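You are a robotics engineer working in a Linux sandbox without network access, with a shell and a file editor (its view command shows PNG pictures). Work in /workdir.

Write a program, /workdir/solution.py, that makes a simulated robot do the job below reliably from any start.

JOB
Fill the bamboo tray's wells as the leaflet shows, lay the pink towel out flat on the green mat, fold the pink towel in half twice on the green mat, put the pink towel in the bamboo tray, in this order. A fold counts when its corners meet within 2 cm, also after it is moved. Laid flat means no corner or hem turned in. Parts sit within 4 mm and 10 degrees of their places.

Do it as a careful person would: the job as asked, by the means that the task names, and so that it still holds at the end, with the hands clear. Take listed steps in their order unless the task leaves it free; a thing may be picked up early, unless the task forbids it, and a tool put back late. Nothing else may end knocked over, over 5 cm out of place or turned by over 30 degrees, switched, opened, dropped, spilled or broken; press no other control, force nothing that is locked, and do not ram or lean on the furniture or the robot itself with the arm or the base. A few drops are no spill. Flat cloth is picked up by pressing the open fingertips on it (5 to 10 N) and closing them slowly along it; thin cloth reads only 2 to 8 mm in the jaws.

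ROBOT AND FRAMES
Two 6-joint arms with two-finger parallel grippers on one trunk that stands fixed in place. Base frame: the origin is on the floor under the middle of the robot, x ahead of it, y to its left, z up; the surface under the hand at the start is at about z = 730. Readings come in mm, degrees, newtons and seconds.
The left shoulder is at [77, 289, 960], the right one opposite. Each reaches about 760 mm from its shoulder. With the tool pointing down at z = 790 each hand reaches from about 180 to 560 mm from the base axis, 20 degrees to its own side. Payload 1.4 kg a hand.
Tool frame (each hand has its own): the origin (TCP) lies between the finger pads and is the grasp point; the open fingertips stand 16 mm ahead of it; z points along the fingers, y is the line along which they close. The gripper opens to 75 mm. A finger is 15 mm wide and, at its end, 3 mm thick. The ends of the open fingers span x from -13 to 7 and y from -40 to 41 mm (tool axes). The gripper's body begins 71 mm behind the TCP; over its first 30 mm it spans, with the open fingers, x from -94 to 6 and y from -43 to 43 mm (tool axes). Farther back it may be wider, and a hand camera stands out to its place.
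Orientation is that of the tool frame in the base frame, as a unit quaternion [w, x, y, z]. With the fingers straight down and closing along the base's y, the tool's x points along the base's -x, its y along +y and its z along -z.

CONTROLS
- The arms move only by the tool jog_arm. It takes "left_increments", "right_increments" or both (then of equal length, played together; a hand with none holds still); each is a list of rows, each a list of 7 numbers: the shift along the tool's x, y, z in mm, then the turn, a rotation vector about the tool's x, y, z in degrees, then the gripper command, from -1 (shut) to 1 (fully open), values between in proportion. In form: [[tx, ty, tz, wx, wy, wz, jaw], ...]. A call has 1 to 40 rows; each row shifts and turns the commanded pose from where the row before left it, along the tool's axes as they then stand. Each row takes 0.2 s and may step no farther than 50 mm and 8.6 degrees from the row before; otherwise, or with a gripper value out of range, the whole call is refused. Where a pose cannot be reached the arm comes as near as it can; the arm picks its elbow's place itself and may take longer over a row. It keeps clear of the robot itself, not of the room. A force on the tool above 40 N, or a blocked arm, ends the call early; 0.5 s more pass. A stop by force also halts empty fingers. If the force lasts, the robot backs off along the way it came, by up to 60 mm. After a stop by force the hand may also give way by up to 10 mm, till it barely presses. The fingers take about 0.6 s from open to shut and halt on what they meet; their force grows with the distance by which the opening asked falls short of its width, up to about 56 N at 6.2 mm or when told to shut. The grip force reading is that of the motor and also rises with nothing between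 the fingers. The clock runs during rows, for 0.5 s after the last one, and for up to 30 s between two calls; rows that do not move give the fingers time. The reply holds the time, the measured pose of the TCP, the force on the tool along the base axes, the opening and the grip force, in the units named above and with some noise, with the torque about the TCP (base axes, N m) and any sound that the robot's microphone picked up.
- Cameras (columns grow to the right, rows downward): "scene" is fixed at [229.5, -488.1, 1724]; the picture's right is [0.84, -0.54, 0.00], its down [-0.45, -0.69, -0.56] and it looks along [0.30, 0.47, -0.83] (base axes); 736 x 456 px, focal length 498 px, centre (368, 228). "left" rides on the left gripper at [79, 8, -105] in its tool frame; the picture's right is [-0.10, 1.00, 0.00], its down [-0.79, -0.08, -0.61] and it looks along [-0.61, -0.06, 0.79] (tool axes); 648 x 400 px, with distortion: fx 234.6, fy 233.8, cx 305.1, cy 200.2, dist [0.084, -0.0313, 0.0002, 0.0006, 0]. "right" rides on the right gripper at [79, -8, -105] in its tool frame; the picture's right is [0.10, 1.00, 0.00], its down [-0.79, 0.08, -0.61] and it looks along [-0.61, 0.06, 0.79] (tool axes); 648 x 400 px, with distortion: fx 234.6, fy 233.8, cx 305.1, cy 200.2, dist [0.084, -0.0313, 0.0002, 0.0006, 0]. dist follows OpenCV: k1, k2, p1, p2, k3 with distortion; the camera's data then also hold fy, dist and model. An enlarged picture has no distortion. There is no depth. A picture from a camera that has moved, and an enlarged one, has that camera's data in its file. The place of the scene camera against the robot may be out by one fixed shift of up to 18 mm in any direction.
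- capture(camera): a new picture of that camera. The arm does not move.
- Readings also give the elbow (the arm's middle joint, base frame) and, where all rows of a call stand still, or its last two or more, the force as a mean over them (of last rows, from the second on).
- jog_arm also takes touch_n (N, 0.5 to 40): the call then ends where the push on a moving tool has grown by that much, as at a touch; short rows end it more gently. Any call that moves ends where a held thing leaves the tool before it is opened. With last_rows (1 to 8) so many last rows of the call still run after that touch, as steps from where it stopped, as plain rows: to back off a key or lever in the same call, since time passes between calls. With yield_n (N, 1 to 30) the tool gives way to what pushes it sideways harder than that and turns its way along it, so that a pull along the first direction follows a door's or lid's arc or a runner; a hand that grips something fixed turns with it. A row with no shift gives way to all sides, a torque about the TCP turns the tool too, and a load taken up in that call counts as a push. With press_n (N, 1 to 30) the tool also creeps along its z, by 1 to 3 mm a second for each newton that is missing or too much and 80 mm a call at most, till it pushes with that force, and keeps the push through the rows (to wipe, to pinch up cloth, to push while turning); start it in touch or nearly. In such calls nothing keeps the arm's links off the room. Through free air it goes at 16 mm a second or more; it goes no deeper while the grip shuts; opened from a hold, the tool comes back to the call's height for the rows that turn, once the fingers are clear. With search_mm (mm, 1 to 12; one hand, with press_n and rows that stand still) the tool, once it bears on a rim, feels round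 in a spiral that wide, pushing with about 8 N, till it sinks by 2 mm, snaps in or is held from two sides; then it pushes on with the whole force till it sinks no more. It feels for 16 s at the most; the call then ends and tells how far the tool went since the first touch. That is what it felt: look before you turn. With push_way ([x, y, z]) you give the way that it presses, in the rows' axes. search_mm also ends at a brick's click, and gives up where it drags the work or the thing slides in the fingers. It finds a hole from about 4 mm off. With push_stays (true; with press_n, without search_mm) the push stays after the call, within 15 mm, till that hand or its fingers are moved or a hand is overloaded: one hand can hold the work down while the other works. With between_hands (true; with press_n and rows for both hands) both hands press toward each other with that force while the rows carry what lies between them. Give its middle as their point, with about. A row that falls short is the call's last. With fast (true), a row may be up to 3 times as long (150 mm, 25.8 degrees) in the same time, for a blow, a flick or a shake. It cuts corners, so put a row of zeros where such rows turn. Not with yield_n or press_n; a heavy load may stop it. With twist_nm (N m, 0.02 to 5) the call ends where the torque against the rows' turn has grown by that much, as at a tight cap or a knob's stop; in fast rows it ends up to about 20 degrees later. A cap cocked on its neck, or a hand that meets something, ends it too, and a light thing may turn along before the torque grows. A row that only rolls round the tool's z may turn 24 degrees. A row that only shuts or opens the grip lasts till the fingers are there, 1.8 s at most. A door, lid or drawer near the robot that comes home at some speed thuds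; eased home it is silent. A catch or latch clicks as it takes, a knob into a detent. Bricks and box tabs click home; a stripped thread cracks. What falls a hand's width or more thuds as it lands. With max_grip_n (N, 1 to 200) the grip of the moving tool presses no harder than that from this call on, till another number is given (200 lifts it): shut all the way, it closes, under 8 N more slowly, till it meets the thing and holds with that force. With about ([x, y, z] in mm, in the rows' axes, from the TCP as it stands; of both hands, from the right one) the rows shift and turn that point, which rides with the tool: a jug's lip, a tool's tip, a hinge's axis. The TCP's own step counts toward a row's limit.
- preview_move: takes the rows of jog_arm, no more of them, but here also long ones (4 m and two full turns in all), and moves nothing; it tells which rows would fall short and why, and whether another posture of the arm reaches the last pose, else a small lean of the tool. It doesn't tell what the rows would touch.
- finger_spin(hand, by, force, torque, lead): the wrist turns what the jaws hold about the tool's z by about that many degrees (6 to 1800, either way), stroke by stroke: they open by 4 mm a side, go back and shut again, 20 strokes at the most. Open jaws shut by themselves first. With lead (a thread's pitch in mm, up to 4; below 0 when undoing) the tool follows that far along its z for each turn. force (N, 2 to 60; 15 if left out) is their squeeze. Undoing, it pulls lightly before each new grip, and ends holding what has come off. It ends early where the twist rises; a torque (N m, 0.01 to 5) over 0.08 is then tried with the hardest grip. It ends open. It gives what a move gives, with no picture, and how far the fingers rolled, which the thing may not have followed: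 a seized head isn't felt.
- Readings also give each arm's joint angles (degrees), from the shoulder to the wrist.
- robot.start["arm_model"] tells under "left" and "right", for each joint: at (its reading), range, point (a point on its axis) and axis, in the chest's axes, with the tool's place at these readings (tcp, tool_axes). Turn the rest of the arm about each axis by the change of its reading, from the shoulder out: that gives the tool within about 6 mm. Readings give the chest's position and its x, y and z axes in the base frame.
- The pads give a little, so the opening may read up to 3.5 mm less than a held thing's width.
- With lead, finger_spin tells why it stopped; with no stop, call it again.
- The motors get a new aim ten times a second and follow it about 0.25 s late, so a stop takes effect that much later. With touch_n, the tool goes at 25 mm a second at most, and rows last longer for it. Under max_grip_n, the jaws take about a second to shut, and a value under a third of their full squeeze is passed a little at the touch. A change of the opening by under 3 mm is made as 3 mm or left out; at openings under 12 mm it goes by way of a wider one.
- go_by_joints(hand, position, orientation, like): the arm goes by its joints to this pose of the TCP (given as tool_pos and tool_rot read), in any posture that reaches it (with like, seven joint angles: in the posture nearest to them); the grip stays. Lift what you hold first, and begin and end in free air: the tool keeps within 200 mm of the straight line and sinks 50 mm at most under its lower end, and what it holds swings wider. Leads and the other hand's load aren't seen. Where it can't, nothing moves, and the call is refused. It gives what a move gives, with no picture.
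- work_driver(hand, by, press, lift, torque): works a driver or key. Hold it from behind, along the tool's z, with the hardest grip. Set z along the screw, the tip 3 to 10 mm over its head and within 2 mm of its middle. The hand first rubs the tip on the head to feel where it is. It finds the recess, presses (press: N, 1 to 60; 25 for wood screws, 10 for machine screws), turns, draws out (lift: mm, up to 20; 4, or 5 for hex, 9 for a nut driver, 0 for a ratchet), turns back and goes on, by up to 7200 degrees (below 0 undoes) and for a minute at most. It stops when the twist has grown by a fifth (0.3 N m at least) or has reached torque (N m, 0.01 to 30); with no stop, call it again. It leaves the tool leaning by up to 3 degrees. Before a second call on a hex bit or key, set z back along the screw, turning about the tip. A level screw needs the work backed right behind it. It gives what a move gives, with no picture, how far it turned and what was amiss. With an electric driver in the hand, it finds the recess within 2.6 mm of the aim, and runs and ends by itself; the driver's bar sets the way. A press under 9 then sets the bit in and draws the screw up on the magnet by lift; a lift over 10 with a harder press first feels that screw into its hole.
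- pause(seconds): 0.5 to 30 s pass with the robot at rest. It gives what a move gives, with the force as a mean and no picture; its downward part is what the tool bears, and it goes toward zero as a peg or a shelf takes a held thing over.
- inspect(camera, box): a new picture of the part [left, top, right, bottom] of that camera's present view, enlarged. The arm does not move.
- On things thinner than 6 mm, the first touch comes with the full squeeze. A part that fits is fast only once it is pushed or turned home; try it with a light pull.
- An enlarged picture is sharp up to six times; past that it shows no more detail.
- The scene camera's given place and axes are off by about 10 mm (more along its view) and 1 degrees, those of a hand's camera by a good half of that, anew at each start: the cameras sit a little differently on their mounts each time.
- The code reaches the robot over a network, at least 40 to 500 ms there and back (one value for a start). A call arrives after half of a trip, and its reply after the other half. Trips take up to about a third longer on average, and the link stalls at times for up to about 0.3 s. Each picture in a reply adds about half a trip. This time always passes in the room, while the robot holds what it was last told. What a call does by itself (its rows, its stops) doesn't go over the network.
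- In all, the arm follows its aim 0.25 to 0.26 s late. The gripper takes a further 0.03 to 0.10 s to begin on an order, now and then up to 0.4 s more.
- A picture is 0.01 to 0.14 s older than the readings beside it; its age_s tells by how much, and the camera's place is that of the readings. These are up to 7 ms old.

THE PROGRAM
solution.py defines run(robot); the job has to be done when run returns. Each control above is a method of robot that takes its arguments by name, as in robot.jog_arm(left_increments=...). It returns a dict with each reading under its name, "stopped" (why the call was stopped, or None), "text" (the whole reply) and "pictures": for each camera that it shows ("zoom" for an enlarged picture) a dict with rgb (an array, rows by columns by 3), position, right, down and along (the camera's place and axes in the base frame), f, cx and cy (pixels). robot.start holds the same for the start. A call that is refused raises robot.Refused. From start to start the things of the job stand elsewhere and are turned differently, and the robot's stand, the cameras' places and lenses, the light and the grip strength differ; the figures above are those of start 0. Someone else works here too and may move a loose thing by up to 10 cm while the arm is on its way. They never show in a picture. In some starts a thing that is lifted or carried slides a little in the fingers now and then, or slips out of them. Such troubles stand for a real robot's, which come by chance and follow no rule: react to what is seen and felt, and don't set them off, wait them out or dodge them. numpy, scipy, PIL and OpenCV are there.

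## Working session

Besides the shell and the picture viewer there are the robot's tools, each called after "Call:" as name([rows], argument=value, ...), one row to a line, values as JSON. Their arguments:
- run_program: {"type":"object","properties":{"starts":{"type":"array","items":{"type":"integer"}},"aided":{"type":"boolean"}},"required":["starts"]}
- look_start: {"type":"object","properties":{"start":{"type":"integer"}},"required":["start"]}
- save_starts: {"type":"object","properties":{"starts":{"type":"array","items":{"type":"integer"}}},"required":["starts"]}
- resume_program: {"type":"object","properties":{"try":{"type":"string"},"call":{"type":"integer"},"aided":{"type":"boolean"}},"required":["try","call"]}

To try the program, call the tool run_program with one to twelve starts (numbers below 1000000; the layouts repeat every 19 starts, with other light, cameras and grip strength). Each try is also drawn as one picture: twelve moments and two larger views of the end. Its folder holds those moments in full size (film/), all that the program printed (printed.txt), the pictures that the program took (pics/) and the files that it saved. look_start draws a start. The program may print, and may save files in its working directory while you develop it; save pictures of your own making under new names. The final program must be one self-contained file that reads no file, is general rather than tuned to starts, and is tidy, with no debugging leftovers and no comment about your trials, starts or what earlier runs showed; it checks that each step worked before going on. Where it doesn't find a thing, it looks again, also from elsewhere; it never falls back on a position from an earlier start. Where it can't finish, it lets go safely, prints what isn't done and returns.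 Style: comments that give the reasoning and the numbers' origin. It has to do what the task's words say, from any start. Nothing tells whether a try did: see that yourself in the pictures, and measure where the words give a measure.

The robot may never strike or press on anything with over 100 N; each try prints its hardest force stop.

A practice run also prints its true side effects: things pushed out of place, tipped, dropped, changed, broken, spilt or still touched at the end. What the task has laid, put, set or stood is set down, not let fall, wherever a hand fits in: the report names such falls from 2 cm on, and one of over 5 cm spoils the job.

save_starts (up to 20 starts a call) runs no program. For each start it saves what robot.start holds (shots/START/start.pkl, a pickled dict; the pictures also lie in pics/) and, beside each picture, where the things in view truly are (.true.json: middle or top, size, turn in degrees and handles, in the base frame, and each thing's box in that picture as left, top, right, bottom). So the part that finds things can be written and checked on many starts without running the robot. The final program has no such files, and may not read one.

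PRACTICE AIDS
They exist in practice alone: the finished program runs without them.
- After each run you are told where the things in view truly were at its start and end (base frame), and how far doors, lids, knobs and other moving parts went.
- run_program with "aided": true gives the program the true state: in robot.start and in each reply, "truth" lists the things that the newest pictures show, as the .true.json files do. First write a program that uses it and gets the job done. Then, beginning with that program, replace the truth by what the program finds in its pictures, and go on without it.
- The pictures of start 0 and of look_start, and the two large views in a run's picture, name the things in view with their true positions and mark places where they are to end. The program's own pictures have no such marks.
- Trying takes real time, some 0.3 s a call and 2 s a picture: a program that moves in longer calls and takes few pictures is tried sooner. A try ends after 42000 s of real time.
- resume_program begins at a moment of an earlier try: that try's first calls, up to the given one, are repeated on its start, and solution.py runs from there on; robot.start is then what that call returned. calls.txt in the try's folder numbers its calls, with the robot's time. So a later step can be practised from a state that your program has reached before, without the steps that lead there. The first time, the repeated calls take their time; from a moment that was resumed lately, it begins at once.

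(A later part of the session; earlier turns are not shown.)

View /workdir/v/b.png

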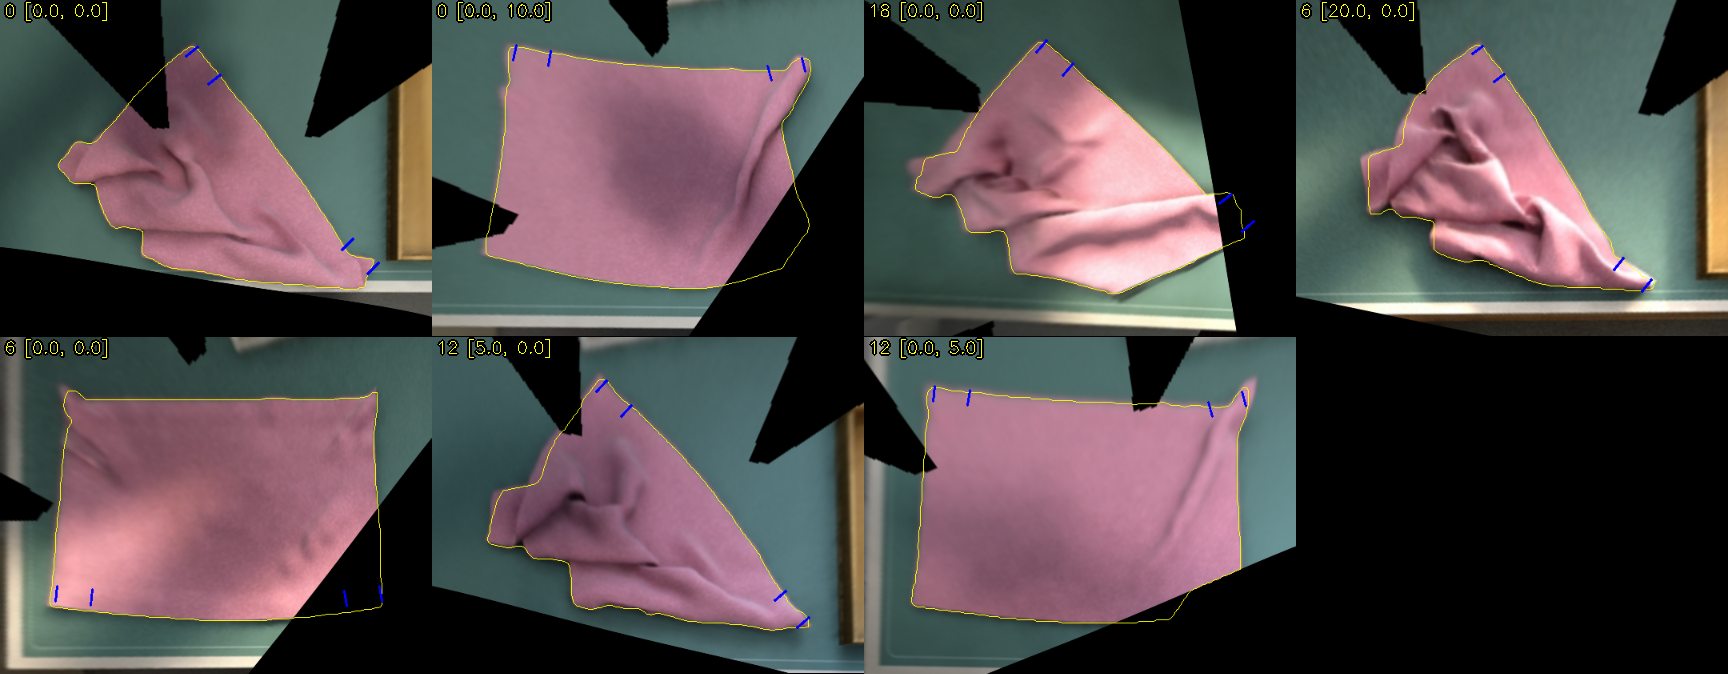

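```bash
cd /workdir && wc -l p*.py exp.py devhead.py exphead.py && cat exp.py
```

```text
     7 p0_doc.py
   144 p1_base.py
   487 p2_see.py
   380 p3_move.py
   494 p4_parts.py
   170 p5_towel.py
   444 p6_cloth.py
    28 p9_run.py
    14 ps.py
     3 exp.py
    51 devhead.py
   102 exphead.py
  2324 total
def run(robot):
    rig=make_rig(robot); pictures=survey(rig); heap=Cloth(pictures,rig.calibration.mat,MAT_Z+LAYER)
    fold_towel(rig,heap.outline[::15],stop=3,moves=7)
```

```bash
cd /workdir && cat p6_cloth.py
```

```text
# ---------------------------------------------------------------------------------------------
# Handling cloth. Places here are those of the point between the fingertips.
# ---------------------------------------------------------------------------------------------

TIP = vec(-3, 0, TIP_AHEAD)  # the middle of the fingers' ends, in tool axes
LEANS = sorted(np.arange(-40, 76, 2.5), key=abs)
HOVER = 100.0  # over the mat, and so over the parts in their wells


def tip_pose(point, axes):
    return point - axes @ TIP, axes


def tip_of(rig, hand):
    place, axes = rig.pose(hand)
    return place + axes @ TIP


def within_reach(rig, hand, point, axes):
    """The pose with the fingertips at the point, leaned away from the shoulder or toward it, and
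    if need be turned, no more than the arm needs."""
    for swing in (0, -15, 15, -30, 30):
        for angle in LEANS:
            pose = tip_pose(point, leaning(turn(Z * swing) @ axes, point - ARM_BASE[hand], angle))
            if rig.room(hand, *pose) > 1:
                return pose
    raise Trouble(f"the towel's way is out of the {hand} arm's reach")


def carry(rig, paths, speed, **options):
    """Leads fingertips through (point, axes) waypoints. Cloth does not mind how the hand leans,
    so the axes give way wherever the arm could not follow otherwise."""
    keys = {hand: [(tip_of(rig, hand), rig.pose(hand)[1]), *path] for hand, path in paths.items()}
    legs = np.max([[length(b[0] - a[0]) for a, b in zip(path, path[1:])]
                   for path in keys.values()], 0)
    poses = {hand: [within_reach(rig, hand, a + part * (b - a),
                                 a_axes @ turn(part * turn_vector(a_axes.T @ b_axes)))
                    for (a, a_axes), (b, b_axes), leg in zip(path, path[1:], legs)
                    for part in np.linspace(0, 1, 2 + int(leg / 50))[1:]]
             for hand, path in keys.items()}
    return rig.move(poses, speed, **options)


def holds_cloth(rig, *hands):
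    """Empty jaws read 0 mm; a single hem in them reads 2 mm."""
    return all(1 < rig.width[hand] < 20 for hand in hands)


def bring(rig, paths, speed, **options):
    """carry() for hands that hold the towel. True if they arrived and still hold it."""
    return carry(rig, paths, speed, **options) and holds_cloth(rig, *paths)


def raise_cloth(rig, hands, height):
    """Lifts what has just been pinched. Pressing leaves the command a degree or two off the hand,
    which would throw a long call off by a centimetre; this short one brings the two together."""
    return bring(rig, {hand: [(at_height(tip_of(rig, hand), MAT_Z + height), rig.pose(hand)[1])]
                       for hand in hands}, 70)


def let_go(rig, hands, opening=44):
    """Opens slowly and draws the fingers out along their length, so that the pinched ridge can
    unroll behind them; then rises clear."""
    rig.grip({hand: np.linspace(0, opening, 4)[1:].clip(min(rig.width[hand], opening)) for hand in hands})
    back = {hand: tip_of(rig, hand) - 45 * rig.pose(hand)[1][:, 2] + 15 * Z for hand in hands}
    carry(rig, {hand: [(back[hand], rig.pose(hand)[1])] for hand in hands}, 60)
    carry(rig, {hand: [(back[hand] + 75 * Z, rig.pose(hand)[1])] for hand in hands}, 150)


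Pinch = collections.namedtuple("Pinch", "cost hand point axes")


def plan_pinch(rig, hand, point, heading, leeway=0, pitch=0, lean=0 * Z):
    """The tool axes nearest to this heading and pitch with which the hand can pinch at the point;
    the cost is how many degrees off they are, and infinite if there are none. Both fingertips
    must bear, so the hand is only rolled by what `lean` (degrees along a way) asks for."""
    options = [(abs(swing) * 0.6 + abs(tilt - pitch), swing, tilt)
               for swing in range(-leeway, leeway + 1, 10) for tilt in range(-30, 41, 5)]
    for cost, swing, tilt in sorted(options):
        axes = leaning(attitude(heading + swing, tilt), lean, length(lean))
        if all(rig.room(hand, *tip_pose(at_height(point, MAT_Z + up), axes)) > 1 for up in (5, HOVER)):
            return Pinch(cost, hand, at_height(point, MAT_Z), axes)
    return Pinch(math.inf, hand, point, None)


def pinch(rig, cloth, plan, opening, force, radius, aim=lambda picture, point: point):
    """Looks from close by whether the towel still lies as it did within `radius` of the planned
    point, presses the open fingertips on it and closes them slowly along it. Gives how far the
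    towel lay off; None if it has been moved away or if the jaws stay empty."""
    _, hand, point, axes = plan
    rig.travel({hand: tip_pose(point + HOVER * Z, axes)}, {hand: FULL_OPENING}, rest=2)
    picture = rig.look(hand)
    shift = cloth.shift_seen(picture, point, radius)
    if shift is None:
        return None
    shift = aim(picture, point + shift) - point
    # A finger's end reaches 10 mm to either side of its middle, so pitch makes one edge lower.
    above = tip_pose(point + shift + (18 + 10 * abs(axes[2, 0]) + opening / 2 * abs(axes[2, 1])) * Z, axes)
    rig.move({hand: [above]}, 120, {hand: opening})
    rig.settle({hand: above}, within=1.5, tries=2)
    dev_pinch(rig, hand, "above", point + shift)  # DEV
    for _ in range(4):  # friction can slow the creep, so it goes on till the hand sinks no more
        before = tip_of(rig, hand)[2]
        press_down(rig, hand, force, [opening] * 8)
        if tip_of(rig, hand)[2] > before - 1.5 or tip_of(rig, hand)[2] < MAT_Z + 2:
            break
    dev_pinch(rig, hand, "pressed", point + shift)  # DEV
    # The ridge collapsing between the fingers can pass for a thing lost, which ends the call.
    openings = np.linspace(opening, 0, 9)[1:]
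    while len(openings) and not press_down(rig, hand, force, openings):
        openings = openings[1:][openings[1:] < rig.width[hand] - 2]
    dev_regrip(rig, hand, force)  # DEV
    dev_pinch(rig, hand, "shut", point + shift)  # DEV
    return shift if holds_cloth(rig, hand) else None


def release(rig):
    """Ends a move that has not gone as planned: whatever is still held is lowered to the mat, and
    the hands let go and rise clear."""
    holding = [hand for hand in HANDS if holds_cloth(rig, hand)]
    if any(tip_of(rig, hand)[2] > MAT_Z + 45 for hand in holding):
        carry(rig, {hand: [(at_height(tip_of(rig, hand), MAT_Z + 40),
                            attitude(bearing(-rig.pose(hand)[1][:, 0])))] for hand in holding}, 100)
    low = [hand for hand in HANDS if rig.width[hand] < 20 or tip_of(rig, hand)[2] < MAT_Z + 80]
    if low:
        let_go(rig, low)


# ---------------------------------------------------------------------------------------------
# Laying the towel out. The work frame has its origin under the middle of the flat towel's near
# hem, and the mat's axes.
# ---------------------------------------------------------------------------------------------

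def tray_gap(rig, points):
    """The least distance of the points from the tray, in plan."""
    return length(np.maximum(abs(from_base(rig.calibration.tray, points)[:, :2]) - TRAY_HALF, 0)).min()


def footprint(work):
    return to_base(work, [(u, v, MAT_Z) for u in np.linspace(0, TOWEL_SHORT, 7)
                          for v in np.linspace(-TOWEL_LONG / 2, TOWEL_LONG / 2, 7)])


def work_frame(rig):
    """The near hem lies 25 mm inside the mat, and no nearer than x = 258, where a hand's camera
    would meet the robot's beam. With the middle at y = 145 the left hand reaches the towel's right
    end to fold it and the right hand its middle to take it away; the tray may force it leftward."""
    mat = rig.calibration.mat
    u, v, _ = from_base(mat, (258, 145, 0))
    for v in np.arange(min(v, MAT_HALF[1] - 235), MAT_HALF[1] - 225, 5):
        work = to_base(mat, (max(u, 25 - MAT_HALF[0]), v, 0)) + mat[2] * Z
        if tray_gap(rig, footprint(work)) > 15:
            break
    return work


def plan_tip(rig, hand, tip, outward):
    """A heap's tip is pinched across its bisector, with the hand facing `outward` or the heap; in
    the latter case it is pitched forward, to keep the fingers' sloping backs off the heap."""
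    return plan_pinch(rig, hand, tip.point + 22 * tip.inward,
                      bearing(tip.inward) + 180 * outward, 80, 0 if outward else 20)


def pinch_tip(rig, cloth, tip, plan):
    """A tip that slips from between the fingers is tried again farther in, with a wider bite."""
    return any(pinch(rig, cloth, plan._replace(point=plan.point + more * tip.inward), 40 + 2 * more, 8, 60)
               is not None for more in (0, 8))


def plan_hem_end(rig, hand, cloth, tip, way, outward):
    """The end of a hem that runs that way from the tip is pinched with the jaws closing along the
    hem, 30 mm from the corner. Squeezed on the bias, the weave would shear instead of rising."""
    way = max([unit(way), *tip.sides], key=lambda side: side @ unit(way) + 0.06 * (side @ unit(way) < 0.9999))
    inside = np.cross(way, Z) * SIDE[hand] * (1 if outward else -1)
    a, b = ((cloth.outline[length(cloth.outline - tip.point) < 70] - tip.point) @ axis for axis in (way, inside))
    a, b = a.min() + 30, min(b[abs(a - a.min() - 30) < 15], default=0)
    # Pitched forward, a fingertip bears on its rear edge, 10 mm behind its middle.
    return plan_pinch(rig, hand, tip.point + a * way + (b + (8 if outward else 18)) * inside,
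                      bearing(inside) + 180 * outward, 30, 15)


def tow_goal(rig, hand, start, work, side):
    """Where a corner is towed to: along the near hem's place to the left (side 1) or the right,
    by 340 mm if the mat, the tray and the arm's reach allow."""
    goals = to_base(work, [(max(5, 293 - work[0]), side * v, MAT_Z) for v in range(100, 340, 10)])
    for goal, farther in zip(goals, goals[1:]):
        if (length(goal - start) > 340 or tray_gap(rig, [farther]) < 35
                or abs(from_base(rig.calibration.mat, farther)[1]) > MAT_HALF[1] - 30
                or length((farther - ARM_BASE[hand])[:2]) > 500):
            break
    return goal


def tow(rig, hand, goal, work):
    """Draws a held corner low over the mat and leaves it at the goal. That pulls the heap out and
    straightens the hem from this corner to the next."""
    start, side = tip_of(rig, hand), np.sign(from_base(work, goal)[1])
    axes = attitude(work[2] - side * (90 if side == SIDE[hand] else 35), 15)
    # Bowing toward the robot, the way draws the heap's far end into reach.
    bend = vec(goal[0], (start[1] + goal[1]) / 2, MAT_Z + 70)
    if bring(rig, {hand: [(bend, axes), (goal + 45 * Z - 25 * side * Y, axes), (goal + 12 * Z, axes)]},
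             130, rest=1):
        let_go(rig, [hand], 36)


def spread(rig, work, outward):
    """Lifts the towel by the held ends of a long hem and lays it down with the same face up,
    dragging it a little so that it comes to lie smooth. The hem that is held ends as the far one
    if the hands face `outward`."""
    def way(*stages):
        # The hem is taut at this span: at each end 42 mm of it are in the jaws or beyond them.
        return {hand: [(to_base(work, (TOWEL_SHORT + 25 - u if outward else u, SIDE[hand] * (TOWEL_LONG / 2 - 42), MAT_Z + z)),
                        attitude(work[2], 15)) for u, z in stages] for hand in HANDS}

    # The hanging hem is to touch down 50 mm beyond its place, if the leaflet leaves room for that.
    far = TOWEL_SHORT + 50
    if rig.leaflet is not None and not outward:
        foot = from_base(work, to_base(rig.leaflet, [(0, v, 0) for v in np.linspace(-1, 1, 15) * LEAFLET_HALF]))
        far = max(TOWEL_SHORT, min([far] + [u - 25 for u, v, _ in foot if abs(v) < TOWEL_LONG / 2 + 30]))
    if (raise_cloth(rig, HANDS, 50)
            and bring(rig, way((170, TOWEL_SHORT + 15), (far, TOWEL_SHORT + 10)), 130, rest=2)
            and dev_span(rig, "hang")  # DEV
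            and bring(rig, way((far - 50, 245), (110, 110), (45, 40), (15, 12)), 130, rest=1)):
        dev_span(rig, "laid")  # DEV
        return let_go(rig, HANDS, 40)
    # If one corner has slipped out, the other is towed aside, so that it does not end in a heap.
    for hand in HANDS:
        if holds_cloth(rig, hand) and not holds_cloth(rig, other(hand)):
            rig.travel({other(hand): rest_pose(other(hand))})
            tow(rig, hand, tow_goal(rig, hand, at_height(work, MAT_Z), work, SIDE[hand]), work)


def lay_out(rig, cloth, work, tried):
    """One move toward a flat towel: both hands spread it if they can take the ends of a long hem;
    otherwise one hand tows the tip that is most like a corner. `tried` holds the places pinched so
    far: they are avoided, and the more there are, the less likely a hem will do."""
    def staleness(*tips):
        return 12 * sum(length(tip.point - point) < 50 for tip in tips for point in tried)

    hems, options = long_hems(cloth), []
    for score, *tips in hems[:4]:
        way = tips[0].point - tips[1].point
        score -= staleness(*tips)
        if score > max(-45 - 8 * len(tried), hems[0][0] - 70) and length(way) > 320 and abs(bearing(way) - 90) < 70:
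            outward = np.cross(way, cloth.outline.mean(0) - tips[1].point)[2] > 0
            plans = [plan_hem_end(rig, hand, cloth, tip, -SIDE[hand] * way, outward) for hand, tip in zip(HANDS, tips)]
            note("PAIR", score, *[tip.point for tip in tips], outward, [p.cost for p in plans])  # DEV
            cost = sum(plan.cost for plan in plans)
            if cost < 110:
                options.append((cost / 2 - score, tips, plans, outward))
    if options:
        _, tips, plans, outward = min(options, key=lambda option: option[0])
        tried += [tip.point for tip in tips]
        rig.travel({"right": rest_pose("right")})
        if all(any(pinch(rig, cloth, plan, opening, 8, 70) is not None for opening in (44, 54)) for plan in plans):
            spread(rig, work, outward)
        return
    # A corner is sharp and sticks far out. It should go a long way, and away from the heap.
    for tip, (hand, side) in itertools.product(cloth.tips(), (("right", -1), ("left", -1), ("left", 1))):
        goal = tow_goal(rig, hand, tip.point, work, side)
        cost = (tip.blunt + staleness(tip) - length(cloth.outline - tip.point).max()
                + max(0, 340 - length(goal - tip.point))**2 / 300 + 25 * (hand == "left") + 25 * (side > 0)
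                - 70 * unit(goal - tip.point) @ unit(tip.point - cloth.outline.mean(0)))
        if not near_other(hand, tip.point):
            options += [(cost + plan.cost / 2, tip, plan, goal)
                        for plan in (plan_tip(rig, hand, tip, outward) for outward in (False, True))]
    cost, tip, plan, goal = min(options, key=lambda option: option[0], default=[math.inf] * 4)
    if cost == math.inf:
        raise Trouble("no hand can reach a corner of the towel")
    note("TOW", plan.hand, plan.point, goal, bearing(-plan.axes[:, 0]))  # DEV
    tried.append(tip.point)
    rig.travel({other(plan.hand): rest_pose(other(plan.hand))})
    if pinch_tip(rig, cloth, tip, plan) and raise_cloth(rig, [plan.hand], 40):
        tow(rig, plan.hand, goal, work)


# ---------------------------------------------------------------------------------------------
# Folding it and putting it away
# ---------------------------------------------------------------------------------------------

def fold_along(rig, cloth, sheet, work):
    """The first fold. Each hand pinches the middle of a short hem; lifted, the halves hang side by
    side, and they are laid down away from the robot. False if the hands cannot reach the hems."""
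    def middle(picture, point):
        """An error here counts twice in the fold, so the hem is measured again from close by."""
        points = Plan(point[:2] - 200, point[:2] + 200, 1).points(MAT_Z + LAYER - 1)
        pink, bare, glare, _ = sort_cloth(picture, points, rig.calibration.mat)
        hem = points[ndimage.binary_opening((pink | glare) & ~bare, np.ones((3, 3)))] - point
        hem = hem[abs(hem @ sheet.along) < 11] @ sheet.across
        note("HEM", hem.min(), hem.max())  # DEV
        whole = len(hem) and abs(np.ptp(hem) - TOWEL_SHORT) < 16
        return point + (hem.min() + hem.max()) / 2 * sheet.across if whole else point

    plans = [plan_pinch(rig, hand, end - 13 * SIDE[hand] * sheet.along, bearing(-SIDE[hand] * sheet.along))
             for hand, end in zip(HANDS, sheet.corners.mean(1)[::-1])]
    if max(plan.cost for plan in plans) == math.inf:
        return False
    rig.travel({"right": rest_pose("right")})
    if all(pinch(rig, cloth, plan, 50, 8, 260, middle) is not None for plan in plans):
        span = length((tip_of(rig, "left") - tip_of(rig, "right"))[:2])

        def way(*stages):
            return {hand: [(to_base(work, (u, SIDE[hand] * span / 2, MAT_Z + z)),
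                            leaning(attitude(work[2] - 90 * SIDE[hand]), -toward(work[2]), lean))
                           for u, z, lean in stages] for hand in HANDS}

        # The hems graze the mat at first, so that they trail instead of curling under. The top
        # layer is on the inside of the bend at the jaws and gains 9 mm there; leaning lessens that.
        if (raise_cloth(rig, HANDS, 40) and raise_cloth(rig, HANDS, 160)
                and bring(rig, way((-30, 155, 0)), 110, rest=3)
                and dev_hang(rig)  # DEV
                and bring(rig, way((-15, 136, 0), (70, 105, 5), (120, 62, 18), (150, 36, 28), (170, 14, 32)), 110, rest=1)):
            dev_f1(rig, "down")  # DEV
            let_go(rig, HANDS, 40)
    return True


FLAP_INSET, FLAP_OPENING, FLAP_SIDE = 31, 54, 55


def fold_across(rig, cloth, strip):
    """The second fold. The left hand pinches a ridge across both layers at the strip's right end
    and turns that end over onto the left one. False if it cannot reach."""
    along, across = strip.along, strip.across
    start, goal = strip.corners[:, 0] + FLAP_SIDE * across
    plan = plan_pinch(rig, "left", start + FLAP_INSET * along, bearing(across))
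    if plan.cost == math.inf:
        return False
    rig.travel({"right": rest_pose("right")})
    shift = pinch(rig, cloth, plan, FLAP_OPENING, 10, 200)
    if shift is None:
        return True
    # Let go, the ridge and the flap beyond it unroll by their length less 9 mm that slipped under
    # the fingertips. The more the hand has leaned over, the less the two layers part in doing so:
    # 13 mm at 55 degrees, which is all that the gripper's body allows at the table.
    start = plan.point + shift
    goal = goal + shift - (FLAP_INSET + FLAP_OPENING / 2 - 9) * along
    upright = attitude(bearing(across))

    def way(*stages):
        return {"left": [(start + part * (goal - start) + z * Z, leaning(upright, -along, lean))
                         for part, z, lean in stages]}

    if (bring(rig, {"left": [(start + 12 * along + 35 * Z, plan.axes)]}, 70)
            and bring(rig, way((0.2, 88, 16), (0.45, 110, 38), (0.75, 82, 55), (0.9, 49, 55)), 100)
            and bring(rig, way((1, 23, 55)), 60, rest=1)):
        note("W", rig.width["left"], tip_of(rig, "left") - goal); dev_quad("down", along)  # DEV
        let_go(rig, ["left"])
        dev_look(rig, "unrolled", along)  # DEV
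        comb(rig, strip.corners[1, 0] + shift + 40 * across, along)
    return True


def comb(rig, end, along):
    """Passes the shut fingers just above the packet's top and out over its hems. That lays down a
    flap that has stayed standing, and does not touch one that lies."""
    axes = leaning(attitude(bearing(along) - 90), along, 15)
    rig.grip({"left": 0})
    carry(rig, {"left": [(end - 135 * along + z * Z, axes) for z in (95, 45)]}, 130)
    carry(rig, {"left": [(end + step * along + z * Z, axes)
                         for step, z in ((-120, 28), (-60, 27), (10, 27), (25, 60), (25, 100))]}, 70)


def plan_packet(rig, hand, packet):
    """The packet is taken by the middle of its second crease: one fingertip on top of it, and the
    other, by a lean of 12 degrees, down on the mat before it."""
    return plan_pinch(rig, hand, packet.corners[0].mean(0) + 20 * packet.along, bearing(packet.across),
                      lean=12 * packet.along)


def drag_packet(rig, cloth, packet, plan, goal, heading):
    """Draws the packet, crease first, until its middle is at `goal` and it heads that way. Hanging
    free, its layers would slide; so the crease is only raised by 110 mm and the hems stay on the
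    ground, where they follow like a short trailer that pivots 75 mm behind the hand."""
    hand, first = plan.hand, bearing(-packet.along)
    rig.travel({other(hand): rest_pose(other(hand))})
    if pinch(rig, cloth, plan, 64, 8, 200) is None or not raise_cloth(rig, [hand], 35):
        return False

    def stage(pivot, angle, ahead=75, z=110):
        return (at_height(pivot + ahead * toward(angle), MAT_Z + z),
                leaning(attitude(angle + 90), -toward(angle), 12))

    start, end = tip_of(rig, hand) - 55 * toward(first), goal - 74 * toward(heading)
    course = first + wrap(bearing(end - start) - first) * ramp(length((end - start)[:2]), 40, 120)
    heading = course + wrap(heading - course)
    way = [stage(start, first), stage(start + 0.3 * (end - start), course)]
    way += [stage(end, angle) for angle in np.linspace(course, heading, 2 + int(abs(heading - course) / 20))]
    floor = ground_at(rig.calibration.tray, goal) - MAT_Z
    # Laid down, the packet's middle is 64 mm behind the fingertips.
    if (bring(rig, {hand: way}, 100)
            and bring(rig, {hand: [stage(end, heading, 112, 62), stage(end, heading, 138, floor + 16)]}, 70, rest=1)):
        dev_quad("set down", -toward(heading))  # DEV
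        let_go(rig, [hand])
        return True
    return False


def in_tray(rig, cloth):
    u, v, _ = from_base(rig.calibration.tray, cloth.outline).T
    return max(abs(u).max() - TRAY_HALF[0], -v.min() - TRAY_HALF[1], v.max() - RACK_FROM_V - 10) < 0


def fold_towel(rig, expected, stop=4, moves=10):
    """Lays the towel out, folds it twice and puts it in the tray. It is looked at after every move,
    and its outline tells whether to go on, to try that move again, or to begin anew."""
    # Bounds of the long and the short sides and of a corner's gap after each step. A fold that is
    # 2 cm off makes the outline 1 cm larger.
    shapes = (((390, 430), (258, 290), 13), ((395, 430), (122, 150), 18), ((190, 222), (122, 160), 25))
    done, way, tried = 0, Y, []
    for _ in range(moves):
        cloth = see_towel(rig, expected, 2**done)
        sheet, work = Sheet(cloth, way), work_frame(rig)
        dev_sheet(rig, done, cloth, sheet)  # DEV
        if done < 3 and sheet.measures(*shapes[done]):
            done += 1
        elif done and not sheet.measures(*shapes[done - 1]):
            done = 0
        if done >= stop: return  # DEV
        expected, way = footprint(work), Y
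        if done == 3:
            view_tray(rig)
            if in_tray(rig, cloth):
                return
            plan, tray = plan_packet(rig, "right", sheet), rig.calibration.tray
            goal, heading = to_base(tray, (0, -16, MAT_Z)), tray[2] + 90
            if plan.cost == math.inf:  # the left hand first brings it within the right one's reach
                plan, goal, heading = plan_packet(rig, "left", sheet), vec(work[0] + 80, 210, MAT_Z), -90
            if plan.cost == math.inf:
                raise Trouble("no hand can reach the folded towel")
            moved = drag_packet(rig, cloth, sheet, plan, goal, heading)
            way = -toward(heading) if moved else sheet.along
            expected = circle(goal if moved else sheet.middle, 130, 12)[:, 0]
        elif done == 2 and fold_across(rig, cloth, sheet):
            expected = circle(sheet.middle + 100 * sheet.along, 130, 12)[:, 0]
        elif done == 1 and fold_along(rig, cloth, sheet, work):
            expected = expected[:28]
        else:
            done = 0
            lay_out(rig, cloth, work, tried)
        release(rig)
    raise Trouble("the towel does not come to lie as it should")
```

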